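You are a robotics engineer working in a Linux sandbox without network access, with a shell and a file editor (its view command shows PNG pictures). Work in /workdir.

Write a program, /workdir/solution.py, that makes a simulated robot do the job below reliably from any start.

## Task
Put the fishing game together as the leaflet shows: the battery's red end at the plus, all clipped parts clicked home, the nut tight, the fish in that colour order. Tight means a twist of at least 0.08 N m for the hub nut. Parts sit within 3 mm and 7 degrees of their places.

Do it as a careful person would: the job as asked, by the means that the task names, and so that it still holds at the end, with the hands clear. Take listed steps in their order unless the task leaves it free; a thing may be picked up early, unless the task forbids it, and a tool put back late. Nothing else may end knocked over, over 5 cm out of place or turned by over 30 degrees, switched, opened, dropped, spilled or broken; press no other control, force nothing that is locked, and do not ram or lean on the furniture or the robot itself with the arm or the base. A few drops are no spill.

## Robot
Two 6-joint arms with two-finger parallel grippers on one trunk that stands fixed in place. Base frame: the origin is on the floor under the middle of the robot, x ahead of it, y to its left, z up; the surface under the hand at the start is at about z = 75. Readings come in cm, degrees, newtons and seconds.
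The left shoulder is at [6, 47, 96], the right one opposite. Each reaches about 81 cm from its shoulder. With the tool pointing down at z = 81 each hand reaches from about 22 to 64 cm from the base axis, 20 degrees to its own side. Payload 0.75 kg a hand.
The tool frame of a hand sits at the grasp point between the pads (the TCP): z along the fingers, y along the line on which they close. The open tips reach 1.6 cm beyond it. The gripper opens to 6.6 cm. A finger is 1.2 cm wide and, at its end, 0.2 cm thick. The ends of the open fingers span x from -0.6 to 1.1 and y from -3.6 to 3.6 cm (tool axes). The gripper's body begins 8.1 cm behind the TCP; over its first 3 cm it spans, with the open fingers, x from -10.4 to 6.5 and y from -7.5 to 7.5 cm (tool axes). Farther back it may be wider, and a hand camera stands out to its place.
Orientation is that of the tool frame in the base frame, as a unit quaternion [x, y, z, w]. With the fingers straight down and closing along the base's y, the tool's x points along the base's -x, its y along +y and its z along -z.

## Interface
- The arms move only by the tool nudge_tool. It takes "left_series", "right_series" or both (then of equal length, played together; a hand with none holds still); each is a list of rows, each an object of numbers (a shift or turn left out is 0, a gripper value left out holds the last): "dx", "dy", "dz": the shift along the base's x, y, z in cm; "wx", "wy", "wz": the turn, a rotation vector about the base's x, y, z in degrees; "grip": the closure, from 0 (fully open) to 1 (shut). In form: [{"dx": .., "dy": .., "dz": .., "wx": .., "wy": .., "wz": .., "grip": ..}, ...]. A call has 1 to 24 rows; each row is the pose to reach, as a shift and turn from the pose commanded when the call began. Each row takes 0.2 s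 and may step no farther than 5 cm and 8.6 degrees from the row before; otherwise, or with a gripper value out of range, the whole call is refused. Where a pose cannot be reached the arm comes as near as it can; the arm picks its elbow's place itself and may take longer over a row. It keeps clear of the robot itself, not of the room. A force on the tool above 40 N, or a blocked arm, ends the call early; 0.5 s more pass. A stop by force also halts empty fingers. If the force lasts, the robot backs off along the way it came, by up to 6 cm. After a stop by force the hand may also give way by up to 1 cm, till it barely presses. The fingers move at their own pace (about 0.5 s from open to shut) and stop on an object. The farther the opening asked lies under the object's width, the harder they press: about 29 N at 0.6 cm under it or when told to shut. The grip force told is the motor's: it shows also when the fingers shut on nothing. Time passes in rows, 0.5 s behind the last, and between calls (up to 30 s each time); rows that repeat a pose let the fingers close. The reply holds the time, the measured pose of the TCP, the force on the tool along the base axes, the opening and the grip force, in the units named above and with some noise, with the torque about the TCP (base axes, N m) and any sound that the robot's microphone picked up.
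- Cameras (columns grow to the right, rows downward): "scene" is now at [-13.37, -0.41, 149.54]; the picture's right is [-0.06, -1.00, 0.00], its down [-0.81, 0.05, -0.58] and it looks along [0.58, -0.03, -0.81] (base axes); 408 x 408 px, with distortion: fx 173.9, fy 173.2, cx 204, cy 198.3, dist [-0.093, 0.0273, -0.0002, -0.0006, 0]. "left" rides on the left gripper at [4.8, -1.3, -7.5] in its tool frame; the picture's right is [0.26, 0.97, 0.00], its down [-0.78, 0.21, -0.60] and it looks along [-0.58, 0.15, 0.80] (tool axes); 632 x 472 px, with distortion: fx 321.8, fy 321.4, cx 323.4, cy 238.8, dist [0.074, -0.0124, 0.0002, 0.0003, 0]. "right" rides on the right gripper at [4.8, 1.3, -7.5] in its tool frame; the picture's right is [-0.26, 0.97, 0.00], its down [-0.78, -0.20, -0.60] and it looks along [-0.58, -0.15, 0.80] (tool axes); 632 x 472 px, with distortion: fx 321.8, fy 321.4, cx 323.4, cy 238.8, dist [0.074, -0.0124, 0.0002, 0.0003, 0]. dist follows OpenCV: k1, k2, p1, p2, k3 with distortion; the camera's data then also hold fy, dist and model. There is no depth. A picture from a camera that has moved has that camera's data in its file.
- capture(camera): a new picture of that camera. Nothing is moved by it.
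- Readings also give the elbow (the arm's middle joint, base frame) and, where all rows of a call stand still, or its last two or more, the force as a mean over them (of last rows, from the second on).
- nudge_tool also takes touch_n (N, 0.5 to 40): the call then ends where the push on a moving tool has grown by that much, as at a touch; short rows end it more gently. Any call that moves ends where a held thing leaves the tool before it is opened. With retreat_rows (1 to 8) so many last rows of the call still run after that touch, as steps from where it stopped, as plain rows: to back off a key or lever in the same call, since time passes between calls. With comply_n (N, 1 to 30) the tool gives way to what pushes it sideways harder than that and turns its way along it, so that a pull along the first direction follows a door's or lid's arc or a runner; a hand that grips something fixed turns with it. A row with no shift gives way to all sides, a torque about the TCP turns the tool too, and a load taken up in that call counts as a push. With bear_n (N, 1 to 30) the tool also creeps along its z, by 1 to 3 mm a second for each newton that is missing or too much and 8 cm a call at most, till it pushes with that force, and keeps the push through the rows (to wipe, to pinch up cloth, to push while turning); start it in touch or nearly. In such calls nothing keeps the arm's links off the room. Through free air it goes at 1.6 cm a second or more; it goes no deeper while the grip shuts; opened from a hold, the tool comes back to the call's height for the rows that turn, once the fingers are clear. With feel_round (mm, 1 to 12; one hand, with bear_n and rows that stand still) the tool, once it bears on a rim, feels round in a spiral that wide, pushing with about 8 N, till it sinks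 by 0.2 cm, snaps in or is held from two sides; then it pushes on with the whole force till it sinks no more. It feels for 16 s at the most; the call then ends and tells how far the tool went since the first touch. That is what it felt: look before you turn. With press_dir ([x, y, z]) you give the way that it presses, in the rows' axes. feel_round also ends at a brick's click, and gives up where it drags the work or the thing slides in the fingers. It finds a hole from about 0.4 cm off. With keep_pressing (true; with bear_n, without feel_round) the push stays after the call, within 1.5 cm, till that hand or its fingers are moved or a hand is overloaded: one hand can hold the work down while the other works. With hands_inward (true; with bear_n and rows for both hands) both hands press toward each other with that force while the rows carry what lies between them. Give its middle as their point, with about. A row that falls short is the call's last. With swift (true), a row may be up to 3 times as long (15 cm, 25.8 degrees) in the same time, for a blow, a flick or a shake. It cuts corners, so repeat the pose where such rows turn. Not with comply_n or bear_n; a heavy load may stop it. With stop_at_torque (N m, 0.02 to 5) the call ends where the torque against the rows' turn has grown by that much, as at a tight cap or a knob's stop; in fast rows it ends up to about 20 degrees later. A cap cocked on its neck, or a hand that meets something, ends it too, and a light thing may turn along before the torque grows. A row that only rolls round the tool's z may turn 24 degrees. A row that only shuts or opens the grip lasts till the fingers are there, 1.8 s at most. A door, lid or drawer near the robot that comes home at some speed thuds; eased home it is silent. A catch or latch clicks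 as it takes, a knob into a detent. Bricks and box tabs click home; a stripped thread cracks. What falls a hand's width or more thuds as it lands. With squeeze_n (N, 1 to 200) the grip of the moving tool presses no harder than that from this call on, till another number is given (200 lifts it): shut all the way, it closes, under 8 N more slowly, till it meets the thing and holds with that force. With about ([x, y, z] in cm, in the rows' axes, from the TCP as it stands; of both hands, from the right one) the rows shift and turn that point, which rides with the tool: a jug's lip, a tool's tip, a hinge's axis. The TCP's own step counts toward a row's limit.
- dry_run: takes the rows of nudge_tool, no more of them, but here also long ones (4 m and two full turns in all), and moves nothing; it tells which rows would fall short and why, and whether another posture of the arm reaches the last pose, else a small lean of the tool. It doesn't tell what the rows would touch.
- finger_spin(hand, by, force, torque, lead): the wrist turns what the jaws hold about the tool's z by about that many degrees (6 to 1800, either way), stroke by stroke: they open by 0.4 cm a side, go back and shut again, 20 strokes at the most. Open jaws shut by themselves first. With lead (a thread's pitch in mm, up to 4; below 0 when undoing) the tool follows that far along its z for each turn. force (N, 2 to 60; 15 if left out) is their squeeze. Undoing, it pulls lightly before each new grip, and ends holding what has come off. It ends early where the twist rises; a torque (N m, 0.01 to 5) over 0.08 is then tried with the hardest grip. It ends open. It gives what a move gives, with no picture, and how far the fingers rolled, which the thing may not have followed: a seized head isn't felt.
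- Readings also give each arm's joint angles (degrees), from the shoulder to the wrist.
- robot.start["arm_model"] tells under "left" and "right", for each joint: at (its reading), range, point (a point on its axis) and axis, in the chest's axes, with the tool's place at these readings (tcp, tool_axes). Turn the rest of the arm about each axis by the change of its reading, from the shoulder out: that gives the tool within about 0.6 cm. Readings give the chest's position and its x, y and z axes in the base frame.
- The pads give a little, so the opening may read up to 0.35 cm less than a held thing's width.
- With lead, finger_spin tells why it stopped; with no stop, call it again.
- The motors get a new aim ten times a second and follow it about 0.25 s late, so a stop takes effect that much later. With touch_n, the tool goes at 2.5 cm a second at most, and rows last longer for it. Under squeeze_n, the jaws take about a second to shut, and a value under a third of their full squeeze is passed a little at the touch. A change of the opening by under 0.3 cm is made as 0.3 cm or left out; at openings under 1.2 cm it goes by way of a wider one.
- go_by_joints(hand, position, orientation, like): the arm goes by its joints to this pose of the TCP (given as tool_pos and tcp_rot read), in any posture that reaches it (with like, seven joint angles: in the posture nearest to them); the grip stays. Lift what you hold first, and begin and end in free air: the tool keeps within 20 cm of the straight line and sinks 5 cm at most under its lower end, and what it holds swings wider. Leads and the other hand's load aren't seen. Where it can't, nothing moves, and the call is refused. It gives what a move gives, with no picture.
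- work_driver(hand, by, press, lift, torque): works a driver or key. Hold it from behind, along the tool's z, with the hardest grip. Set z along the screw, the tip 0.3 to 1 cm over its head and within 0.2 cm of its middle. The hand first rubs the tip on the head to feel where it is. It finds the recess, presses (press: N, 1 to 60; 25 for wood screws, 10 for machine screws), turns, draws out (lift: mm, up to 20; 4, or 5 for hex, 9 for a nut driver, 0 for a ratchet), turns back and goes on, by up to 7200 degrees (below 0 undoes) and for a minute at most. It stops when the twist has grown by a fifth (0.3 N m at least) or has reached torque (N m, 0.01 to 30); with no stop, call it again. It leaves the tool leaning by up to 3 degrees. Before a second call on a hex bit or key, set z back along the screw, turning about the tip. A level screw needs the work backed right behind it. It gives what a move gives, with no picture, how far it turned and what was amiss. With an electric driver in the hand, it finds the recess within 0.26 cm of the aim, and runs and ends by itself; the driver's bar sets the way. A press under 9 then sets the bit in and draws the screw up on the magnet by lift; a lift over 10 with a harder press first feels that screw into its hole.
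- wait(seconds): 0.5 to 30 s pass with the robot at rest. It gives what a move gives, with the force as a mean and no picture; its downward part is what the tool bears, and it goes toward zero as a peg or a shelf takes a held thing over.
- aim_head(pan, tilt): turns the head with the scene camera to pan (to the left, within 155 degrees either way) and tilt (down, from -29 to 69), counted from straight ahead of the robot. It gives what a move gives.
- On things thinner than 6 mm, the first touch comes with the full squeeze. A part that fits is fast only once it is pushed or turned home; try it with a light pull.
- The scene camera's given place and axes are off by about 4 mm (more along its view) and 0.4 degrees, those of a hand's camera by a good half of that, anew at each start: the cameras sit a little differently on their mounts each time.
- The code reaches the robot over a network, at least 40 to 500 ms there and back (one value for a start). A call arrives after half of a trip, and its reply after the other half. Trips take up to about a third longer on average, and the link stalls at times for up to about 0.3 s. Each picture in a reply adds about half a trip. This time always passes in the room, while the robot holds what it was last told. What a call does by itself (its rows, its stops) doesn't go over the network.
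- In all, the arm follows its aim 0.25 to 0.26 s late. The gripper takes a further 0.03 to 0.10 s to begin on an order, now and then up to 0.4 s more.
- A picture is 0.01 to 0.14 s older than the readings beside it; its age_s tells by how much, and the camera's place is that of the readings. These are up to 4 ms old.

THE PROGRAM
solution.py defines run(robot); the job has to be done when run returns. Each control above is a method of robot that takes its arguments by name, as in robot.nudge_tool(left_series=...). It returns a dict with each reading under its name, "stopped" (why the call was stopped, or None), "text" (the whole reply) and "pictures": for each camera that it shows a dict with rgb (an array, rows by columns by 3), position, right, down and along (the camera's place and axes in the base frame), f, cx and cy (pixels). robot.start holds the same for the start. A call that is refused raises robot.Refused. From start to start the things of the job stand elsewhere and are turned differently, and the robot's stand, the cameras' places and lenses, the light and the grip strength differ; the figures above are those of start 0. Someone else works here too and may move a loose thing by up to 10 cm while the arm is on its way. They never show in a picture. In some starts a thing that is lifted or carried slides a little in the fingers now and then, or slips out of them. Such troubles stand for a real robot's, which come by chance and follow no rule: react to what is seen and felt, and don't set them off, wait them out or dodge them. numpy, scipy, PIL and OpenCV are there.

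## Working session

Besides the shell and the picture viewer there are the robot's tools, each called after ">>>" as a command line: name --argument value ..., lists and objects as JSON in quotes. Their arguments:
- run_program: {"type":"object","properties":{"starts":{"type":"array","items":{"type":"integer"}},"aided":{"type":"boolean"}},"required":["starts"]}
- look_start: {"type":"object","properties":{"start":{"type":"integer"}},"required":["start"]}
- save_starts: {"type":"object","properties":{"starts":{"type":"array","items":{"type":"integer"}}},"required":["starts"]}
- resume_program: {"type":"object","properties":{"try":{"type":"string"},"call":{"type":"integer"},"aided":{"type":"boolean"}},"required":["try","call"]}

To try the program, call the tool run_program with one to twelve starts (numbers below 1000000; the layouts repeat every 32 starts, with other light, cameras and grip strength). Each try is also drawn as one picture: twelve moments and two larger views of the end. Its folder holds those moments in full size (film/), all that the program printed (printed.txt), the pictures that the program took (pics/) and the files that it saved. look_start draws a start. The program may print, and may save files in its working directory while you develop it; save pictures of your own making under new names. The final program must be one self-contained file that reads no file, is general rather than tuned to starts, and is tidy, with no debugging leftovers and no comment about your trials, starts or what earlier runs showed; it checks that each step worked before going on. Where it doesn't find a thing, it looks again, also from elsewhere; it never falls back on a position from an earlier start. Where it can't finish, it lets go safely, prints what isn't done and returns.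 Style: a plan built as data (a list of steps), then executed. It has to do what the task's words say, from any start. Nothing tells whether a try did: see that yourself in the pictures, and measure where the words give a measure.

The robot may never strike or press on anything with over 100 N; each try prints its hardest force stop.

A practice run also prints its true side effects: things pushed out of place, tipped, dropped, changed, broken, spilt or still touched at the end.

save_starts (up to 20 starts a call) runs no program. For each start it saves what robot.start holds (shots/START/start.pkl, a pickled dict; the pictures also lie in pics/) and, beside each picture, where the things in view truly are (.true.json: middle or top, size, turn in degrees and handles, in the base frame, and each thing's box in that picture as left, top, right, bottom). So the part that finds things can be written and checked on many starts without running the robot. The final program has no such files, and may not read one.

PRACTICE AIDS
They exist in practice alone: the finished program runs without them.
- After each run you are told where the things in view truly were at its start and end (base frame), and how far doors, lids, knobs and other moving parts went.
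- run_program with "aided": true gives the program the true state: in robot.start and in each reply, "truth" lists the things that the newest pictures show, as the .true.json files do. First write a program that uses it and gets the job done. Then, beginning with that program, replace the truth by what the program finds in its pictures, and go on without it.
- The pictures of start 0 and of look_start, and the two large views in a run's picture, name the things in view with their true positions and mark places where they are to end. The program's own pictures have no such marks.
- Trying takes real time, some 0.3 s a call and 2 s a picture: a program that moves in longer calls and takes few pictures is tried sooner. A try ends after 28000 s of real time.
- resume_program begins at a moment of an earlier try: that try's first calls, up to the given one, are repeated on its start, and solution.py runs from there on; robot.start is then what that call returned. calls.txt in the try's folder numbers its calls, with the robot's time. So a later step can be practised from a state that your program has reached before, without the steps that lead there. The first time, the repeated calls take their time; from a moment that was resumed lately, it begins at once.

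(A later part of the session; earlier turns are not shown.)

```bash
cd /workdir; cat src/g_job.py; cat dev_run.py; cat ed.py build.py
```

```text
# ---------------------------------------------------------------- taking and carrying

FIXTURE = Shape(BASE.solids + FITTINGS.solids, spacing=.2)
FINGERTIPS = np.array([.35, 0, 1.6])
# How far a held part may be from where it is thought to be (in tool axes), sitting firm or having slid.
SITTING = ((leeway([.15, .04, .06], [2, 5, 2]), (16, 8, 4, 3)), (leeway([.4, .06, .5], [4, 20, 4]), (30, 16, 8, 4, 3)))


class Hands(Bench):
    """Taking parts, looking at them and setting them down."""

    def refit(self, part, view, spread):
        """Fit a part anew where it is thought to be."""
        shape, others = part.kind.shape, self.around(part)
        fit = fit_pose(shape, part.where, [view], spread, (14, 7, 4, 3), others)
        share = fill(shape, fit.where, [view], others)
        print('  refit', part.kind.name, round(fit.score, 2), round(share, 2), (fit.where - part.where)[:3, 3].round(2), fit.where[:3, 3].round(2), round(part.kind.unlikeness(fit.where, part.where) / DEG), DEBUG('refit', view, [(shape, fit.where)], part), file=LOG)
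        if fit.score < .22 or share < .45:
            raise Trouble(f'the {part.kind.name} is not where it should be')
        part.where = fit.where

    def take(self, part, leg):
        """Grip the part and lift it."""
        arm, out, planned = leg.arm, way_out(leg.tool), part.where
        self.make_way(arm)
        terrain = self.terrain(part)
        play = next((p for p in (1, .7) if terrain.hand_room(leg.tool, opened(leg.width, p), 1) > TIP_ROOM), .4)
        arm.travel(arm.angles_for(shifted(leg.tool, 4 * out)), self.terrain(), opening=opened(leg.width, play))
        upright = part.kind.round and abs(planned[2, 2]) > .99
        self.refit(part, arm.picture(), leeway([.4, .4, .04], [1, 1, .1 if upright else 6]))
        tool = part.where @ inverse(planned) @ leg.tool
        arm.glide(shifted(tool, 2 * out))
        arm.inch(tool, PAD, free=False)
        for _ in range(2):
            if norm(arm.miss(tool, PAD) * [1, 1, 1.3]) > .27:
                print('  off part', arm.miss(tool, PAD).round(2), arm.reply[arm.name + '_force'], file=LOG)
                arm.inch(shifted(tool, .6 * Z), PAD)
                arm.inch(tool, PAD, free=False)
        if arm.miss(tool, PAD)[2] < -.5:
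            raise Trouble(f'the fingers do not get down round the {part.kind.name}')
        arm.grip(0, squeeze_n=200)
        print('  at part', arm.miss(tool, PAD).round(2), 'width', arm.opening, file=LOG)
        if not .7 * leg.width < arm.opening < leg.width + .45:
            arm.grip(opened(leg.width, play))
            raise Trouble(f'the fingers have not got the {part.kind.name}')
        arm.held = inverse(arm.tool) @ part.where
        arm.held[1, 3] -= (arm.held @ inverse(part.where) @ tool @ np.r_[PAD, 1])[1]
        arm.load, arm.width = part, leg.width
        arm.glide(shifted(arm.tool, 2.5 * out))

    def inspect(self, arm):
        """Look where the base is and how the part sits in the hand."""
        view, part = arm.picture(), arm.load
        part.where = arm.tool @ arm.held
        base = fit_pose(FIXTURE, np.eye(4), [view], leeway([.15, .15, .01], [.02, .02, .3]), (12, 6, 3),
                        [other.body for other in self.parts if norm(other.place[:2]) < 16], 500)
        if base.score > .35 and norm(part.place[:2]) < 14:
            for each in self.arms:
                each.follow_base(base.where)
            arm.place(view)
        shape, tool, others = part.kind.shape, arm.tool, self.around(part)
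        axes = np.kron(np.eye(2), tool[:3, :3])
        firm, slid = (fit_pose(shape, tool @ arm.held, [view], axes @ spread @ axes.T, reaches, others)
                      for spread, reaches in SITTING)
        fit = slid if slid.score > firm.score + .06 else firm
        print('  in hand', round(firm.score, 2), round(slid.score, 2), (twist_of(inverse(tool) @ fit.where @ inverse(arm.held) @ pose(PAD)) / [1, 1, 1, DEG, DEG, DEG] - np.r_[PAD, 0, 0, 0]).round(2), 'base', round(base.score, 2), (carry(base.where, part.place[None])[0] - part.place)[:2].round(2), fit.where[:3, 3].round(2), DEBUG('in hand', view, [(shape, fit.where), (FIXTURE, np.eye(4))], part), file=LOG)
        if fit.score < .2:
            raise Trouble(f'the {part.kind.name} has turned in the fingers')
        part.where, arm.held = fit.where, inverse(tool) @ fit.where
        return view

    def aligned(self, arm, tool, goal):
        """The tool pose near this one that puts the held part at the goal."""
        where = tool @ arm.held
        twist = swing(where[:3, 2], goal[:3, 2]) if arm.load.kind.round else turn_vector(goal[:3, :3] @ where[:3, :3].T)
        return pose(goal[:3, 3], turn(twist) @ where[:3, :3]) @ inverse(arm.held)

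    def holding(self, arm, goal, terrain):
        """The cost of having the held part at a pose, and the tool pose for it."""
        grip = Grips(inverse(arm.held)[None], np.array([arm.width]), 0)
        costs, tools = holds([arm], arm.load.kind, grip, goal, terrain, .25, -.25)
        return costs[0], tools[0]

    def bring(self, arm, goal, height):
        """Carry the part to this height over its goal. Returns the tool pose that would put it there."""
        terrain = self.terrain(arm.load)
        cost, tool = self.holding(arm, goal, terrain)
        if np.isinf(cost):
            raise Trouble(f'the {arm.load.kind.name} sits badly in the fingers')
        arm.travel(arm.angles_for(shifted(tool, height * Z)), terrain, carry(arm.held, arm.load.kind.points))
        return tool

    def let_go(self, arm):
        arm.relax()
        part, arm.load = arm.load, None
        part.where = arm.tool @ arm.held
        arm.grip(opened(arm.width, .3))
        arm.glide(shifted(arm.tool, 4 * way_out(arm.tool)))

    def set_down(self, arm, stop):
        part, tool = arm.load, self.bring(arm, stop, 2.3)
        self.inspect(arm)
        tool = self.aligned(arm, tool, stop)
        arm.glide(shifted(tool, .8 * Z))
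        arm.inch(shifted(tool, -.15 * Z), arm.held[:3, 3], free=False)
        self.let_go(arm)
        part.where = pose(np.r_[part.place[:2], stop[2, 3]], stop[:3, :3])
        self.refit(part, arm.picture(), leeway([.4, .4, .04], [3, 3, 6]))

    def fetch(self, part, goal):
        """Take the part in a grip that suits its goal, setting it down on the way if need be."""
        for _ in range(5):
            leg = choose_leg(self.arms, part, goal, self.terrain(part))
            self.take(part, leg)
            if leg.stop is None:
                return leg.arm
            self.set_down(leg.arm, leg.stop)
        raise Trouble(f'the {part.kind.name} does not come to lie as needed')

    def unload(self, arm):
        """Empty the hand after a trouble and lift it clear. True if the part that it held is at a known place."""
        part, known = arm.load, False
        try:
            if part:
                arm.grip(0)
                if part.clicked or arm.opening < .5 * arm.width:
                    self.let_go(arm)
                else:
                    arm.glide(shifted(arm.tool, 3 * Z))
                    terrain = self.terrain(part)
                    here = arm.tool @ arm.held
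                    stops = list(stopovers(part.kind, terrain)) or [here]
                    self.set_down(arm, min(stops, key=lambda stop: self.holding(arm, stop, terrain)[0]))
                    known = True
        except Trouble as trouble:
            print(f'{trouble}; putting it down as it is')
            if arm.load:
                self.put_down_anyhow(arm)
        arm.glide(arm.tool_at(arm.raised(arm.angles, 4)))
        return known

    def put_down_anyhow(self, arm):
        """Lower a part whose seat in the hand is not known onto a free place, till it touches, and open."""
        terrain = self.terrain(arm.load)
        spots = free_spots(arm.load.kind, terrain)
        if spots:
            spot = min(spots, key=lambda spot: norm(spot - arm.frame[:3, 3]))
            rotation = tool_rotation(arm.bearing(spot), -15 * DEG)
            tool = pose(spot + .8 * Z - rotation @ PAD, rotation)
            arm.travel(arm.angles_for(shifted(tool, 5 * Z)), terrain, carry(arm.held, arm.load.kind.points))
            arm.glide(tool, .3, touch_n=8)
        self.let_go(arm)


# ---------------------------------------------------------------- putting together

OFFSETS = np.stack(np.meshgrid(*[np.arange(-.5, .51, .025)] * 2, [0], indexing='ij'), -1)[:, :, 0]
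CLIP_FORCES = 13, 21, 28
NUT_LEAD, NUT_TRAVEL, NUT_SQUEEZE = .1, 2160, 16


class Job(Hands):
    """The actions of the plan."""

    def placed(self, name):
        return next(part for part in self.parts if part.placed and part.kind.name == name)

    def goal_of(self, step):
        """Where the step's part belongs; the fish's places turn with the turntable."""
        if not step.turning:
            return step.goal
        where = self.placed('turntable').where
        return spun(step.goal, Z * np.arctan2(where[1, 0], where[0, 0]), SPINDLE)

    def choose(self, step, attempt):
        """A part for the step: one that is there already, or else one of the loose ones in turn."""
        kind, goal = KINDS[step.part], self.goal_of(step)
        if not any(part.kind is kind and not part.placed for part in self.parts):
            self.take_stock()
        loose = sorted((part for part in self.parts if part.kind is kind and not part.placed),
                       key=lambda part: norm(part.place - goal[:3, 3]))
        if not loose:
            raise Lost(f'no {kind.name} is to be found')
        return loose[0] if norm(loose[0].place - goal[:3, 3]) < 5 else loose[attempt // 2 % len(loose)]

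    def feel_in(self, arm, tool, rim, offset):
        """Lower the held part onto the rim of its opening and rub it along till it sinks. Returns where it was tried."""
        middle = arm.held[:3, 3]
        outward = heading(np.array(arm.bearing(tool[:3, 3])))
        arm.approach(shifted(tool, offset - .04 * outward + (rim + .3) * Z), middle)
        arm.inch(shifted(tool, offset - .04 * outward + (rim - .5) * Z), middle, free=False)
        tried = [-arm.miss(tool, middle)]
        if tried[0][2] > rim - .22 and arm.reply[arm.name + '_force'][2] < 4.5:
            arm.send([arm.aim + 3 * arm.bend(arm.angles, middle)])
            tried.append(-arm.miss(tool, middle))
        way = -np.sign((tried[-1] - offset) @ outward)
        for _ in range(7 * (rim > .2)):
            if tried[-1][2] < rim - .22:
                break
            if way * (tried[-1] - offset) @ outward > .13:
                if np.ptp(np.array(tried) @ outward) > .3:
                    break
                way = -way
            arm.rub(.14 * way * outward, middle)
            tried.append(-arm.miss(tool, middle))
        print('  TAP', offset[:2].round(2), 'rim', rim, ' '.join(f'({t @ outward:.2f} {np.cross(outward, t)[2]:.2f} {t[2]:.2f})' for t in tried), arm.reply[arm.name + '_force'], file=LOG)
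        return tried

    def insert(self, arm, step, forces):
        """Feel the held part into its opening and push it home."""
        part, clicks, pushes = arm.load, arm.clicks, 0
        tool = self.bring(arm, self.goal_of(step), step.rim + 1.8)
        chances = np.exp(-.5 * (norm(OFFSETS) / .06) ** 2) + .04 * np.exp(-.5 * (norm(OFFSETS) / .18) ** 2)
        for attempt in range(8):
            view = self.inspect(arm)
            if step.turning:
                self.follow_turntable([view])
            tool, middle = self.aligned(arm, tool, self.goal_of(step)), arm.held[:3, 3]
            offset = OFFSETS.reshape(-1, 3)[cv2.GaussianBlur(chances, (0, 0), 2).argmax()]
            try:
                tried = self.feel_in(arm, tool, step.rim, offset)
                if tried[-1][2] < step.rim - .22 or step.rim < .2 or arm.clicks > clicks:
                    pushes += 1
                    for force in forces:
                        if arm.clicks == clicks:
                            arm.press(shifted(tool, -arm.miss(tool, middle) * [1, 1, 0]), force, middle)
                            print('  PRESS', force, -arm.miss(tool, middle).round(2), arm.clicks - clicks, arm.reply[arm.name + '_force'], file=LOG)
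                    if arm.clicks > clicks or -arm.miss(tool, middle)[2] < (.3 if step.rim > .5 else .12):
                        return
                    arm.relax()
            finally:
                part.clicked = arm.clicks > clicks
            for spot in tried:
                chances *= 1 - .6 * np.exp(-(norm((OFFSETS - spot) * [1, 1, 0]) / .08) ** 4)
            arm.glide(shifted(tool, (step.rim + 1.7) * Z))
            if pushes == 3:
                break
        raise Trouble(f'the {part.kind.name} does not go in')

    def thumb(self, part):
        """Push a part that sits in its clips home with the shut fingers."""
        point = carry(part.where @ part.kind.grips.tools[0], PAD[None])[0]
        point[2] = Terrain([part.body]).height(point, 1)
        rotations = tool_rotation(*np.meshgrid(np.arange(0, 360, 15) * DEG, np.arange(0, 46, 15) * DEG)).reshape(-1, 3, 3)
        tools = pose(point - rotations @ FINGERTIPS, rotations)
        costs = np.array([strain(arm, tools) for arm in self.arms]) + (angle_between(tools[:, :3, 2], -Z) / .3) ** 2
        costs[:, self.terrain(part).hand_room(tools, 0) < 0] = np.inf
        which, best = np.unravel_index(costs.argmin(), costs.shape)
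        arm, tool, clicks = self.arms[which], tools[best], self.arms[which].clicks
        self.make_way(arm)
        arm.travel(arm.angles_for(shifted(tool, 3 * Z)), self.terrain(), opening=0)
        arm.approach(shifted(tool, .3 * Z), FINGERTIPS)
        try:
            for force in (*CLIP_FORCES, 33):
                if arm.clicks == clicks:
                    arm.press(shifted(tool, -.1 * Z), force, FINGERTIPS)
                    print('  THUMB', force, -arm.miss(tool, FINGERTIPS).round(2), arm.clicks - clicks, arm.reply[arm.name + '_force'], file=LOG)
        finally:
            part.clicked = arm.clicks > clicks
        arm.relax()
        arm.glide(shifted(arm.tool, 4 * Z), opening=4)

    def confirm(self, part, goal, view):
        """See that the part is at its place."""
        part.where = pose(goal[:3, 3], goal[:3, :3])
        self.refit(part, view, leeway([.3, .3, .1], [2, 2, 5]))
        if not part.sits(goal):
            raise Trouble(f'the {part.kind.name} does not sit at its place')

    def clip_in(self, step, part):
        """Push a part into its clips till it clicks."""
        if not part.clicked and not part.sits(step.goal):
            arm = self.fetch(part, step.goal)
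            self.insert(arm, step, CLIP_FORCES)
            self.let_go(arm)
            if not part.clicked:
                self.confirm(part, step.goal, arm.picture())
        if not part.clicked:
            self.thumb(part)
        if not part.clicked:
            raise Trouble(f'the {part.kind.name} has not clicked home')
        part.where = step.goal
        DEBUG('clipped', self, part)

    def set_in(self, step, part):
        """Put a part onto the spindle or into its hole, where it rests by its weight."""
        if not part.sits(self.goal_of(step)):
            arm = self.fetch(part, self.goal_of(step))
            self.insert(arm, step, [4])
            self.let_go(arm)
            self.confirm(part, self.goal_of(step), arm.picture())

    def follow_turntable(self, views, twins=ITSELF):
        """Fit the turntable anew: it may have turned on its spindle."""
        part = self.placed('turntable')
        fit = max((fit_pose(TURNTABLE, part.where @ twin, views, leeway([.06, .06, .02], [.1, .1, 3]), (12, 6, 3),
                            self.around(part)) for twin in twins), key=lambda fit: fit.score)
        print('  turntable', round(fit.score, 2), fit.where[:3, 3].round(2), round(np.arctan2(fit.where[1, 0], fit.where[0, 0]) / DEG, 1), file=LOG)
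        if fit.score > .3:
            part.where = fit.where if len(twins) == 1 else part.kind.plain(fit.where)

    def stroke(self, nut):
        """The arm that can turn the nut farthest in one grip, its tool poses clockwise, and where it holds the nut."""
        terrain, best = self.terrain(nut), (0, None)
        for arm, lean in itertools.product(self.arms, (0, 15, -15, 25, -25, 35, -35, 45, -45)):
            rotations = tool_rotation(np.arange(720, 0, -6) * DEG, lean * DEG)
            point = PAD * [lean != 0, 1, 1]
            tools = pose(nut.place + .3 * Z - rotations @ point, rotations)
            angles = arm.angles_for(tools)
            free = (strain(arm, tools) < 1.2) & (terrain.hand_room(tools, 4, 1) > .3)
            breaks = np.flatnonzero(np.r_[True, ~free[1:] | ~free[:-1] | (abs(np.diff(angles, axis=0)).max(1) > .3), True])
            first = np.diff(breaks).argmax()
            span = 6 * (breaks[first + 1] - breaks[first] - 1)
            if span > 40 and span / (50 + abs(lean)) > best[0]:
                best = span / (50 + abs(lean)), (arm, tools[breaks[first]:breaks[first + 1]], point)
        if best[1] is None:
            raise Lost('no arm can turn the nut')
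        print('  stroke', best[1][0].name, len(best[1][1]) * 6 - 6, 'tilt', round(angle_between(best[1][1][0][:3, 2], -Z) / DEG), file=LOG)
        return best[1]

    def tighten(self, step, nut):
        """Run the nut down stroke by stroke, till it holds against the fingers in a fresh grip too."""
        nut.where = pose(np.r_[SPINDLE[:2], nut.place[2]])
        arm, stroke, point = self.stroke(nut)
        self.make_way(arm)
        arm.travel(arm.angles_for(shifted(stroke[0], 2.5 * Z)), self.terrain(), opening=4)
        at, turned, twists, resisted = 0, 0, [], 0
        while resisted < 2:
            if turned > NUT_TRAVEL + 720 or len(twists) > 60:
                raise Trouble('the nut does not get tight')
            tools = shifted(stroke, (max(nut.place[2] - NUT_LEAD * turned / 360, step.goal[2, 3]) - nut.place[2]) * Z)
            if at > len(tools) - 5:
                arm.follow(arm.angles_for(shifted(tools[at::-1], .6 * Z)))
                at = 0
            elif at == 0:
                arm.glide(shifted(tools[0], .6 * Z))
            for _ in range(3):
                if norm(arm.miss(tools[at], point) * [1, 1, .5]) > .12:
                    arm.inch(tools[at], point)
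            arm.grip(0, squeeze_n=NUT_SQUEEZE)
            print('  grip', arm.miss(tools[at], point).round(2), arm.opening, arm.reply[arm.name + '_grasp_force'], end='', file=LOG)
            if not 2.1 < arm.opening < 2.9:
                arm.grip(4)
                raise Trouble('the fingers have not got the nut')
            rows = 3 if resisted else min(max((NUT_TRAVEL - 150 - turned) // 6, 7), len(tools) - 1 - at)
            path = arm.angles_for(shifted(tools[at + 1:at + rows + 1], np.outer(np.arange(rows) * -6 * NUT_LEAD / 360, Z)))
            arrived = arm.follow(path, free=False, extra=(3 * (turned < 360)) * np.array([arm.bend(q, point) for q in path]),
                                 **({} if resisted else {'stop_at_torque': .13}))
            reached = at + norm(gap(tools[at:at + rows + 1], arm.tool)[:, 3:]).argmin()
            at, turned = reached, turned + 6 * (reached - at)
            twists.append(arm.twist())
            resisted = resisted + 1 if twists[-1] > np.median(twists) + .09 or not arrived and not resisted else 0
            print('  turned', turned, arm.miss(tools[at], point).round(2), arm.opening, 'twist', round(twists[-1], 2), resisted, arm.reply[arm.name + '_force'], arm.reply['time'], arm.reply.get('heard', ''), file=LOG)
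            arm.grip(4)
        arm.glide(shifted(arm.tool, 4 * Z))
        self.confirm(nut, step.goal, arm.picture())
        self.follow_turntable(self.look_round(nut.place - 2 * Z, 22), KINDS['turntable'].marks.twins)

    def carry_out(self, step):
        """Do one step; after a trouble, empty the hands, look for the part anew and try again."""
        for attempt in range(7):
            part = self.placed(step.part) if step.action is Job.tighten else self.choose(step, attempt)
            print('=====', step.part, attempt, self.arms[0].reply['time'], self.arms[1].reply['time'], file=LOG)
            try:
                step.action(self, step, part)
                part.placed = True
                return
            except Lost:
                raise
            except Trouble as trouble:
                print(f'{trouble}; trying again')
                print('TROUBLE', trouble, file=LOG)
                known = [self.unload(arm) for arm in self.arms if abs(arm.angles - PARKED).max() > 3 * DEG]
                if not any(known) and not part.clicked and not part.placed:
                    self.parts.remove(part)
                    self.take_stock(part.place)
        raise Lost(f'the {step.part} could not be fitted')

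    def withdraw(self):
        for arm in self.arms:
            try:
                if arm.load:
                    self.unload(arm)
                self.park(arm)
            except Trouble as trouble:
                print(trouble)


# ---------------------------------------------------------------- the plan

# rim: how far above its goal the part first meets its opening. turning: the goal turns with the turntable.
Step = namedtuple('Step', 'action part goal rim turning', defaults=(0, False))
PLAN = [
    Step(Job.clip_in, 'battery', pose((0, -11, 2.98), turn(90 * DEG * Y)), .1),
    Step(Job.clip_in, 'motor', pose((0, -6.8, 3.38)), .33),
    Step(Job.clip_in, 'cog', pose((0, -5.36, 4.42)), .9),
    Step(Job.clip_in, 'housing', pose((0, -8.82, 4.42)), .1),
    Step(Job.set_in, 'turntable', pose(SPINDLE + 4.95 * Z), 4.05),
    Step(Job.set_in, 'nut', pose(SPINDLE + 7.7 * Z), .6),
    Step(Job.tighten, 'nut', pose(SPINDLE + 7.1 * Z)),
    *[Step(Job.set_in, f'{colour} fish', pose(SPINDLE + hole + 5.6 * Z), 1.2, True)
      for hole, colour in zip(POND_HOLES, ('red', 'yellow', 'white') * 3)],
    *[Step(Job.clip_in, 'rod', pose((x, -1.05, 4.6), turn(-90 * DEG * X)), .1) for x in (9.2, -9.2)],
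]


def run(robot):
    job, left = None, list(PLAN)
    try:
        job = Job(robot, [KINDS[step.part] for step in PLAN if step.action is not Job.tighten])
        job.take_stock()
        while left:
            job.carry_out(left[0])
            left.pop(0)
        print('The fishing game is put together.')
    except Trouble as trouble:
        print(f'Stopped: {trouble}. Not done:', ', '.join(f'{step.part} ({step.action.__name__})' for step in left))
    finally:
        if job:
            job.withdraw()
    DEBUG('end', job)
"""development wrapper: logs, overlays and the truth (never fed to the program)"""
import os,sys,pickle,time,re,traceback
os.environ['OPENBLAS_NUM_THREADS']='1'
import rec,tools,lib
from lib import *
from tools import overlay,grid,OFFS,TRUE
NAME={v:k for k,v in TRUE.items()}
def run(robot,body=None):
    s=int(re.search(r'start(\d+)',os.getcwd())[1]); lib.LOG=open('log.txt','w',buffering=1); robot=rec.Recorder(robot); ims=[]; labs=[]; S={'o':None}
    def truth(): return robot.last.get('truth') or []
    def org():
        for t in truth():
            if t['name']=='game base': S['o']=np.r_[t['centre'][:2],75]
        return S['o'] if S['o'] is not None else tools.origin(s) if s%32 in OFFS else np.zeros(3)
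    def near(name,p):
        T=[(np.round(np.array(t['centre'])-org(),1),t.get('tilt')) for t in truth() if t['name']==NAME[name]]
        if not T: return ''
        c,t=min(T,key=lambda t:norm(t[0]-p)); return f'true {c.tolist()} t{t}'
    def debug(tag,*a):
        if tag in('refit','in hand'):
            v,bodies,part=a; ims.append(overlay(v,bodies,bodies[0][1][:3,3],max(3,bodies[0][0].radius*1.2),200)); labs.append(f'{len(ims)-1} {tag}')
            return f'#{len(ims)-1} '+near(part.kind.name,bodies[0][1][:3,3])
        if tag=='closer':
            one,V=a
            for v in V: ims.append(overlay(v,[],one.place,max(3,one.kind.span),200)); labs.append(f'{len(ims)-1} closer')
        if tag=='stock':
            for p in a[0].parts:
                if not p.placed and (p.score<.45 or p.kind.name in FICKLE or abs(p.where[2,2])<.99 and p.kind.name not in('rod','battery')): print('  stock',p.kind.name,p.place.round(2),round(angle_between(p.where[:3,2],Z)/DEG),round(p.score,2),file=lib.LOG)
            print('  missing',[k.name for k in a[0].missing()],file=lib.LOG)
        if tag=='end' and a[0]:
            print('END',robot.time,file=lib.LOG)
    lib.DEBUG=debug; np.set_printoptions(precision=3,suppress=True,linewidth=200)
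    try: (body or lib.run)(robot)
    except BaseException: traceback.print_exc(file=lib.LOG); raise
    finally:
        for k in range(0,len(ims),48): grid(ims[k:k+48],f'shots{k//48}.png',8,labels=labs[k:k+48])
def sub(p,*pairs):
    p='/workdir/src/'+p; s=open(p).read()
    for a,b in zip(pairs[::2],pairs[1::2]):
        assert s.count(a)==1,(s.count(a),a)
        s=s.replace(a,b)
    open(p,'w').write(s)
def between(p,a,b,new):
    p='/workdir/src/'+p; s=open(p).read(); i=s.index(a); j=s.index(b,i) if b else len(s)
    open(p,'w').write(s[:i]+new+s[j:])
import glob,sys
out=sys.argv[1] if len(sys.argv)>1 else 'lib.py'
open('/workdir/'+out,'w').write(''.join(open(f).read() for f in sorted(glob.glob('/workdir/src/*.py'))).rstrip()+'\n')
```

```bash
cd /workdir; cut -c1-260 runs/031_start0/log.txt | head -90
```

```text
r 0.83; r 0.79; r 0.82; r 0.81; r 0.7; r 0.82; r 0.74; r 0.79; r 0.81; r 0.34; r 0.0; r 0.58; r 0.0; r 0.0; r 0.59; l 0.69; l 0.86; l 0.84; l 0.89; l 0.83; l 0.71; l 0.68; l 0.8; l 0.83; l 0.79; l 0.55; l 0.78; l 0.39; l 0.0; l 0.61; closer cog [-11.7  38.1   
closer motor [  8.1 -36.6   1.7] 0.47 3 [('motor', [8.0, -37.0, 2.6], 0.23), ('motor', [11.2, -41.7, 2.1], 0.07), ('motor', [3.1, -39.0, 2.2], 0.01), ('yellow fish', [6.7, -30.5, 2.8], 0.09), ('nut', [8.2, -37.8, 1.3], 0.22), ('nut', [11.0, -42.1, 0.9], 0.09)]
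closer nut [-16.5   6.2   1.4] 0.44 3 [('motor', [-17.0, 6.2, 2.7], 0.12), ('motor', [-13.5, 2.3, 2.5], 0.1), ('motor', [-19.6, 1.6, 0.9], 0.11), ('nut', [-16.5, 6.1, 1.4], 0.43), ('nut', [-14.4, 3.1, 2.6], 0.15), ('nut', [-19.0, 2.8, 1.1], 0.12), ('nut', [-18
closer battery [-10.   25.    2.6] 0.43 3 [('battery', [-10.0, 25.0, 2.6], 0.46), ('motor', [-11.2, 25.1, 3.8], 0.09), ('nut', [-10.5, 24.9, 3.0], 0.22)]
closer yellow fish [ 14.9 -33.1   2.9] 0.28 3 [('motor', [11.7, -37.0, 1.2], 0.01), ('yellow fish', [14.9, -33.1, 1.7], 0.55), ('nut', [11.7, -36.6, 1.2], 0.04)]
closer nut [17.4 41.9  0.9] 0.27 3 [('motor', [17.7, 43.5, 1.5], 0.14), ('motor', [17.8, 37.1, 1.5], 0.18), ('nut', [17.1, 41.2, 1.2], 0.25), ('nut', [17.0, 38.3, 1.3], 0.24)]
closer nut [17.8 20.5  0.8] 0.24 3 [('motor', [16.6, 20.2, 1.6], 0.22), ('motor', [17.5, 24.7, 1.3], 0.12), ('nut', [17.9, 19.3, 0.8], 0.19), ('nut', [17.3, 22.8, 1.1], 0.24), ('nut', [17.1, 24.6, 1.4], 0.22)]
  stock cog [-11.67  38.07   0.62] 1 0.56
  stock nut [-16.53   6.14   1.35] 89 0.43
  missing ['motor']
closer motor [  7.5 -37.    2. ] 0.3 3 [('motor', [8.0, -36.9, 2.5], 0.22), ('motor', [11.4, -43.1, 1.4], 0.06), ('motor', [3.3, -39.7, 2.3], 0.01)]
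closer motor [17.9 20.4  0.8] 0.26 3 [('motor', [17.6, 20.4, 1.1], 0.21), ('motor', [16.8, 23.6, 2.1], 0.08), ('motor', [17.9, 25.3, 1.4], 0.08), ('motor', [17.0, 19.0, 0.8], 0.09)]
closer motor [-18.8 -41.8   0.9] 0.22 3 [('motor', [-18.7, -39.4, 0.8], 0.17), ('motor', [-19.7, -36.9, 0.9], 0.2), ('motor', [-19.7, -45.9, 1.3], 0.16), ('motor', [-23.1, -40.1, 2.2], 0.08)]
  stock cog [-11.67  38.07   0.62] 1 0.56
  stock nut [-16.53   6.14   1.35] 89 0.43
  missing ['motor']
closer motor [  8.2 -36.6   1.7] 0.49 3 [('motor', [8.0, -37.0, 2.6], 0.22), ('motor', [10.3, -42.1, 1.8], 0.04), ('motor', [3.0, -37.5, 1.1], 0.01)]
  stock cog [-11.67  38.07   0.62] 1 0.56
  stock nut [-16.53   6.14   1.35] 89 0.43
  missing ['motor']
===== battery 0 501.6 492.0
TROUBLE no grip gets the battery to its place
closer motor [-17.8  10.1   1.8] 0.16 3 [('motor', [-22.3, 14.5, 1.9], 0.14), ('motor', [-22.6, 6.3, 1.1], 0.1)]
  stock cog [-11.67  38.07   0.62] 1 0.56
  stock nut [-16.53   6.14   1.35] 89 0.43
  missing ['motor']
closer motor [  8.1 -36.6   1.7] 0.47 3 [('motor', [8.0, -36.9, 2.6], 0.19), ('motor', [12.3, -42.3, 1.0], 0.09), ('motor', [3.1, -39.0, 2.3], 0.01)]
  stock cog [-11.67  38.07   0.62] 1 0.56
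  stock nut [-16.53   6.14   1.35] 89 0.43
  missing ['motor']
closer motor [  7.6 -36.9   1.9] 0.33 3 [('motor', [8.0, -37.0, 2.6], 0.25), ('motor', [12.2, -42.4, 1.1], 0.07), ('motor', [2.7, -37.4, 1.1], 0.01), ('motor', [4.5, -40.4, 1.1], 0.0)]
closer motor [17.8 20.4  1. ] 0.27 3 [('motor', [16.9, 20.4, 1.1], 0.18), ('motor', [16.6, 22.5, 1.1], 0.07), ('motor', [17.1, 24.4, 1.1], 0.1)]
closer motor [16.8 48.   2.9] 0.2 3 [('motor', [18.1, 42.4, 1.1], 0.14), ('motor', [17.5, 47.4, 1.1], 0.19)]
  stock cog [-11.67  38.07   0.62] 1 0.56
  stock nut [-16.53   6.14   1.35] 89 0.43
  missing ['motor']
closer motor [  8.2 -36.6   1.7] 0.49 3 [('motor', [8.0, -37.0, 2.5], 0.24), ('motor', [10.4, -41.8, 2.1], 0.05), ('motor', [2.9, -38.6, 1.2], 0.01)]
  stock cog [-11.67  38.07   0.62] 1 0.56
  stock nut [-16.53   6.14   1.35] 89 0.43
  missing ['motor']
===== battery 1 937.1 927.4
TROUBLE no grip gets the battery to its place
  stock cog [-11.67  38.07   0.62] 1 0.56
  stock nut [-16.53   6.14   1.35] 89 0.43
  missing ['motor']
closer motor [  8.1 -36.6   1.7] 0.47 3 [('motor', [8.0, -37.0, 2.7], 0.2), ('motor', [11.3, -43.2, 1.2], 0.08), ('motor', [4.3, -39.4, 1.4], 0.01)]
  stock cog [-11.67  38.07   0.62] 1 0.56
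  stock nut [-16.53   6.14   1.35] 89 0.43
  missing ['motor']
closer motor [  8.1 -36.6   1.8] 0.44 3 [('motor', [8.0, -37.0, 2.6], 0.24), ('motor', [11.2, -43.2, 1.3], 0.08), ('motor', [2.8, -38.6, 2.3], 0.01)]
closer motor [17.7 20.9  1.1] 0.25 3 [('motor', [17.7, 20.4, 1.0], 0.22), ('motor', [17.0, 25.0, 1.2], 0.09)]
closer motor [-18.8 -41.6   0.9] 0.22 3 [('motor', [-19.7, -39.7, 1.0], 0.18), ('motor', [-19.5, -36.6, 1.4], 0.19), ('motor', [-19.7, -46.2, 0.9], 0.18)]
  stock cog [-11.67  38.07   0.62] 1 0.56
  stock nut [-16.53   6.14   1.35] 89 0.43
  missing ['motor']
closer motor [  8.1 -36.6   1.7] 0.49 3 [('motor', [8.0, -37.0, 2.5], 0.24), ('motor', [11.2, -42.0, 2.1], 0.07), ('motor', [3.1, -39.0, 2.3], 0.01)]
  stock cog [-11.67  38.07   0.62] 1 0.56
  stock nut [-16.53   6.14   1.35] 89 0.43
  missing ['motor']
===== battery 2 1358.6 1348.9
TROUBLE no grip gets the battery to its place
  stock cog [-11.67  38.07   0.62] 1 0.56
  stock nut [-16.53   6.14   1.35] 89 0.43
  missing ['motor']
closer motor [  8.1 -36.6   1.7] 0.47 3 [('motor', [8.0, -37.0, 2.7], 0.2), ('motor', [11.0, -41.7, 2.2], 0.05), ('motor', [3.4, -39.6, 2.2], 0.01)]
  stock cog [-11.67  38.07   0.62] 1 0.56
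  stock nut [-16.53   6.14   1.35] 89 0.43
  missing ['motor']
closer motor [  7.5 -37.    2.1] 0.3 3 [('motor', [8.0, -37.0, 2.5], 0.24), ('motor', [10.7, -42.5, 2.1], 0.08), ('motor', [4.5, -40.0, 2.2], 0.01)]
closer motor [16.9 48.7  1. ] 0.23 3 [('motor', [16.9, 43.9, 1.2], 0.17), ('motor', [17.0, 47.3, 1.2], 0.21), ('motor', [17.8, 53.8, 0.9], 0.16)]
closer motor [18.  21.5  1.2] 0.23 3 [('motor', [16.8, 20.5, 1.2], 0.17), ('motor', [17.5, 26.4, 1.8], 0.12)]
  stock cog [-11.67  38.07   0.62] 1 0.56
  stock nut [-16.53   6.14   1.35] 89 0.43
  missing ['motor']
closer motor [  8.1 -36.6   1.7] 0.47 3 [('motor', [8.0, -36.9, 2.6], 0.18), ('motor', [11.3, -43.2, 1.3], 0.1), ('motor', [2.7, -37.4, 1.1], 0.01)]
  stock cog [-11.67  38.07   0.62] 1 0.56
  stock nut [-16.53   6.14   1.35] 89 0.43
  missing ['motor']
===== battery 3 1777.5 1768.0
TROUBLE no grip gets the battery to its place
  stock cog [-11.67  38.07   0.62] 1 0.56
  stock nut [-16.53   6.14   1.35] 89 0.43
  missing ['motor']
closer motor [  8.1 -36.6   1.7] 0.44 3 [('motor', [8.0, -37.0, 2.5], 0.25), ('motor', [12.2, -42.3, 1.1], 0.07), ('motor', [2.6, -37.6, 1.1], 0.01), ('motor', [5.1, -39.4, 1.1], 0.01)]
closer motor [18.2 22.5  1.2] 0.25 3 [('motor', [16.6, 20.0, 1.6], 0.23), ('motor', [17.6, 26.7, 1.0], 0.08), ('motor', [15.6, 24.7, 1.5], 0.06)]
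closer motor [17.7 44.2  1.1] 0.2 3 [('motor', [17.8, 43.1, 1.5], 0.18), ('motor', [18.4, 47.2, 1.8], 0.13)]
  stock cog [-11.67  38.07   0.62] 1 0.56
  stock nut [-16.53   6.14   1.35] 89 0.43
  missing ['motor']
closer motor [  7.5 -36.9   2.1] 0.31 3 [('motor', [7.6, -36.9, 1.9], 0.31), ('motor', [11.3, -41.9, 2.0], 0.07), ('motor', [2.9, -37.5, 1.1], 0.01)]
```

```bash
cd /workdir; cat tools.py rec.py; ls runs/031_start0 runs/031_start0/pics | head -30
```

```text
import os
os.environ.setdefault('OPENBLAS_NUM_THREADS','1')
import pickle,sys,time
import lib
from lib import *
from mont import grid,plot
np.set_printoptions(precision=3,suppress=True,linewidth=170)
def overlay(view,bodies,centre=None,half=None,out=400,others=(),most=2000,gamma=.65,rot=True):
    if centre is None: A=np.array([[1.,0,0],[0,1,0]]); size=view.size
    else:
        u=view.project(np.array(centre,float)); d=norm(np.array(centre)-view.where[:3,3]); s=out/(2*half*view.focal[0]/d); A=np.array([[s,0,out/2-s*u[0]],[0,s,out/2-s*u[1]]]); size=(out,out)
    im=cv2.warpAffine(view.image,A,size,flags=cv2.INTER_CUBIC); im=(im/255.)**gamma; im=np.ascontiguousarray((im/max(np.percentile(im,99.5),.3)).clip(0,1)*255).astype(np.uint8)
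    for shape,where in bodies:
        o=view.outline(shape,where,others,most)
        for p in o.pixels@A[:,:2].T+A[:,2]: cv2.circle(im,(int(round(p[0])),int(round(p[1]))),0 if centre is None else 1,(255,0,255),-1)
    return im
def oldviews(idx=None):
    import kin
    V=pickle.load(open('/workdir/v/VB.pkl','rb')); MK=cv2.imread('/workdir/v/mask.png',0); MK={'left':MK[:,:632],'right':MK[:,632:]}; out=[]
    for h,p,C in (V if idx is None else [V[i] for i in idx]):
        v=View(p,C); v.open&=(cv2.remap(MK[h],straightening(*v.focal,*v.centre,tuple(p['dist']),v.size),None,0)>0).astype(np.uint8); v.hand=h; out.append(v)
    return out
def fit_shape(builder,p0,items,sig=.1,iters=4,reach=3,free=None,pose_sig=(.3,5)):
    """items: list of [pose, views]; refines the parameters and the poses together"""
    from scipy.spatial import cKDTree
    p0=np.array(p0,float); p=p0.copy(); n=len(p); free=range(n) if free is None else free
    for it in range(iters):
        H=np.eye(n)/sig**2; g=(p0-p)/sig**2; res=[]
        for item in items:
            S=builder(p,*item[2:]); alt={k:builder(p+.02*np.eye(n)[k],*item[2:]) for k in free}
            item[0]=fit_pose(S,item[0],item[1],leeway(*pose_sig),(reach+2,reach,reach),most=600).where; J=[];r=[];w=[]
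            for v in item[1]:
                o=v.outline(S,item[0],(),900)
                if len(o.points)<5: continue
                off,ev=v.search(o,reach); pull=ev*np.exp(-.5*(off/(reach/2))**2); k=pull.argmax(1); i=np.arange(len(k)); Jp=np.zeros((len(k),n))
                key=lambda q:np.c_[q.points*10,np.abs(q.across)*3]
                for j,A in alt.items():
                    a=v.outline(A,item[0],(),5000); d,m=cKDTree(key(a)).query(key(o)); dd=((a.pixels[m]-o.pixels)*a.across[m]).sum(1)*np.sign((a.across[m]*o.across).sum(1))/.02
                    Jp[:,j]=np.where((d<2)&(abs(dd)<1.6*v.focal[0]/norm(o.points-v.where[:3,3])),dd,0)
                J.append(np.c_[Jp,v.slopes(o,item[0][:3,3])]); r.append(off[i,k]); w.append(pull[i,k]*o.weights)
            J,r,w=map(np.concatenate,(J,r,w)); A=(J.T*w)@J; b=(J.T*w)@r; A[n:,n:]+=np.linalg.inv(leeway(*pose_sig)); K=A[:n,n:]@np.linalg.inv(A[n:,n:])
            H+=A[:n,:n]-K@A[n:,:n]; g+=b[:n]-K@b[n:]; res.append(np.sqrt((w*r*r).sum()/w.sum()))
        p+=np.linalg.solve(H,g)
    print('p',p,'\n sd',np.sqrt(np.diag(np.linalg.inv(H))),'rms',np.round(res,2)); return p
OFFS={0:(0,0),11:(0,0),12:(0,0),1:(0,15),13:(0,15),2:(10,0),3:(15,-5),4:(10,5),7:(10,5),5:(5,10),6:(0,5),8:(10,10),17:(10,10),9:(5,5),14:(5,5),16:(5,5),19:(5,5),21:(5,5),10:(-5,0),15:(0,-5),18:(-5,10),20:(0,10)}
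def origin(s): return np.array([41.3+OFFS[s%32][0],-5+OFFS[s%32][1],75])
def survey(s):
    b,T,scene=pickle.load(open(f'/workdir/v/S{s}.pkl','rb'))
    for v in b.views: v.image=cv2.imdecode(v.image,1); v.open=cv2.imdecode(v.open,0)
    b.fixed=[(BOARD,np.eye(4)),(BASE,np.eye(4)),(FITTINGS,np.eye(4))]
    for t in T: t['p']=np.array(t['centre'])-origin(s)
    if not hasattr(b.arms[0],'tint'):
        for a in b.arms: a.tint=np.zeros(3,np.float32)
        for v in b.views: v.tint=v.arm.tint
        for a in b.arms: b.find_tint(a,[v for v in b.views if v.arm is a])
    return b,T,scene
SURVEYS=[1,2,4,5,7,8,10,13,15,16,18,20]
def ortho(views,x,y,z,hx,hy,res=.04,ruler=1):
    """median top view; image up = +x, left = +y"""
    xs=np.arange(x+hx,x-hx,-res); ys=np.arange(y+hy,y-hy,-res); out=[]
    for i in range(0,len(xs),40):
        P=np.stack(np.meshgrid(xs[i:i+40],ys,[z],indexing='ij'),-1)[:,:,0]; S=[np.full(P.shape,999,np.int16)]
        for v in views:
            u=v.project(P); m=v.shows(u)&(((P-v.where[:3,3])@v.where[:3,2])>3)
            if not m.any(): continue
            c=v.colours(u).astype(np.int16); c[~m]=999; S.append(c)
        S=np.sort(np.array(S),0); n=(S<999).sum(0); out.append(np.take_along_axis(S,(n//2)[None],0)[0])
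    im=np.ascontiguousarray(np.concatenate(out).clip(0,255).astype(np.uint8))
    for a in np.arange(np.ceil((x-hx)/ruler)*ruler,x+hx,ruler):
        r=int(round((x+hx-a)/res)); cv2.line(im,(0,r),(6,r),(255,0,255)); cv2.putText(im,f'{a:g}',(8,r+3),0,.3,(255,0,255))
        for b_ in np.arange(np.ceil((y-hy)/ruler)*ruler,y+hy,ruler): cv2.circle(im,(int(round((y+hy-b_)/res)),r),0,(255,0,255))
    for a in np.arange(np.ceil((y-hy)/ruler)*ruler,y+hy,ruler):
        c=int(round((y+hy-a)/res)); cv2.line(im,(c,0),(c,6),(255,0,255)); cv2.putText(im,f'{a:g}',(c-8,16),0,.3,(255,0,255))
    return im
TRUE={'pond turntable':'turntable','game battery':'battery','geared motor':'motor','drive cog':'cog','motor housing':'housing','hub nut':'nut','fishing rod':'rod','red fish':'red fish','yellow fish':'yellow fish','white fish':'white fish'}
def true_parts(b,T,search=True):
    """parts from the truth; tilted ones get their orientation by trying many against the views"""
    out=[]
    for t in T:
        if t['name'] not in TRUE: continue
        k=KINDS[TRUE[t['name']]]; V=sorted([v for v in b.views if v.shows(v.project(t['p'][None]))[0]],key=lambda v:norm(v.where[:3,3]-t['p']))[:5]
        Rs=[turn(Z*(t['yaw']+90)*DEG)]
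        if k.name=='battery': Rs=[turn(Y*np.pi/2)]
        elif k.name=='rod': Rs=[turn(-X*np.pi/2)]
        elif t['tilt']:
            Rs=[turn(Z*a*DEG)@turn(Y*s*t['tilt']*DEG) for a in range(0,360,20) for s in ((1,) if k.round else (1,-1))]
        F=[fit_pose(k.shape,pose(t['p'],R),V,leeway(.1,10 if t['tilt'] else 2),(5,3),b.fixed if len(Rs)==1 else (),120) for R in Rs]
        f=max(F,key=lambda f:f.score); p=Part(k,f.where); p.score=f.score; p.t=t; p.V=V; out.append(p)
    return out
def goals():
    G={'battery':pose((0,-11,2.95),turn(Y*np.pi/2)),'motor':pose((0,-6.8,3.37)),'cog':pose((0,-5.36,4.45)),'housing':pose((0,-8.85,4.4)),'turntable':pose((0,3.8,4.9)),'nut':pose((0,3.8,7))}
    L=list(G.items())+[(('red','yellow','white')[k%3]+' fish',pose(SPINDLE+POND_HOLES[k]+Z*5.6)) for k in range(9)]+[('rod',pose((x,-1.1,4.6),turn(-X*np.pi/2))) for x in (9.2,-9.2)]
    return L
"""development only: record and replay the robot's replies"""
import pickle,cv2,numpy as np,time,copy
def pack(r):
    r=dict(r)
    if r.get('pictures'): r['pictures']={c:{**p,'rgb':cv2.imencode('.png',np.ascontiguousarray(p['rgb']),[cv2.IMWRITE_PNG_COMPRESSION,1])[1]} for c,p in r['pictures'].items()}
    return r
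def unpack(r):
    r=dict(r)
    if r.get('pictures'): r['pictures']={c:{**p,'rgb':cv2.imdecode(p['rgb'],1)} for c,p in r['pictures'].items()}
    return r
class Recorder:
    def __init__(s,robot,name='rec.pkl'):
        s._r=robot; s.start=robot.start; s.Refused=robot.Refused; s._f=open(name,'wb'); s.n=0; s.last=robot.start; s.truth={}; s.time=0; s._put('start',{},robot.start)
    def _put(s,n,k,r):
        pickle.dump((n,k,pack(r)),s._f); s._f.flush(); s.time=r.get('time',s.time)
    def __getattr__(s,n):
        def f(**k):
            r=getattr(s._r,n)(**k); s.n+=1; s._put(n,k,r); s.last=r; return r
        return f
def load(run,name='rec.pkl'):
    f=open(f'/workdir/runs/{run}/{name}','rb'); out=[]
    try:
        while True: out.append(pickle.load(f))
    except (EOFError,pickle.UnpicklingError): return out
class End(BaseException): pass
class Replay:
    class Refused(Exception): pass
    def __init__(s,run): s.L=load(run); s.start=unpack(s.L[0][2]); s.n=0; s.time=0
    def __getattr__(s,n):
        def f(**k):
            s.n+=1
            while s.n<len(s.L) and s.L[s.n][0]!=n and n=='capture': s.n+=1
            if s.n>=len(s.L): raise End
            if s.L[s.n][0]!=n: s.n-=1; return s.last
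            r=unpack(s.L[s.n][2]); s.time=r.get('time',s.time)
            if n!='capture': s.last=r
            return r
        return f
runs/031_start0:
calls.txt
film
film.png
log.txt
pics
printed.txt
rec.pkl
shots0.png
shots1.png
shots2.png
shots3.png
solution.py

runs/031_start0/pics:
000_left.json
000_left.png
000_right.json
000_right.png
000_scene.json
000_scene.png
006_right.json
006_right.png
009_right.json
009_right.png
011_right.json
011_right.png
014_right.json
014_right.png
016_right.json
```

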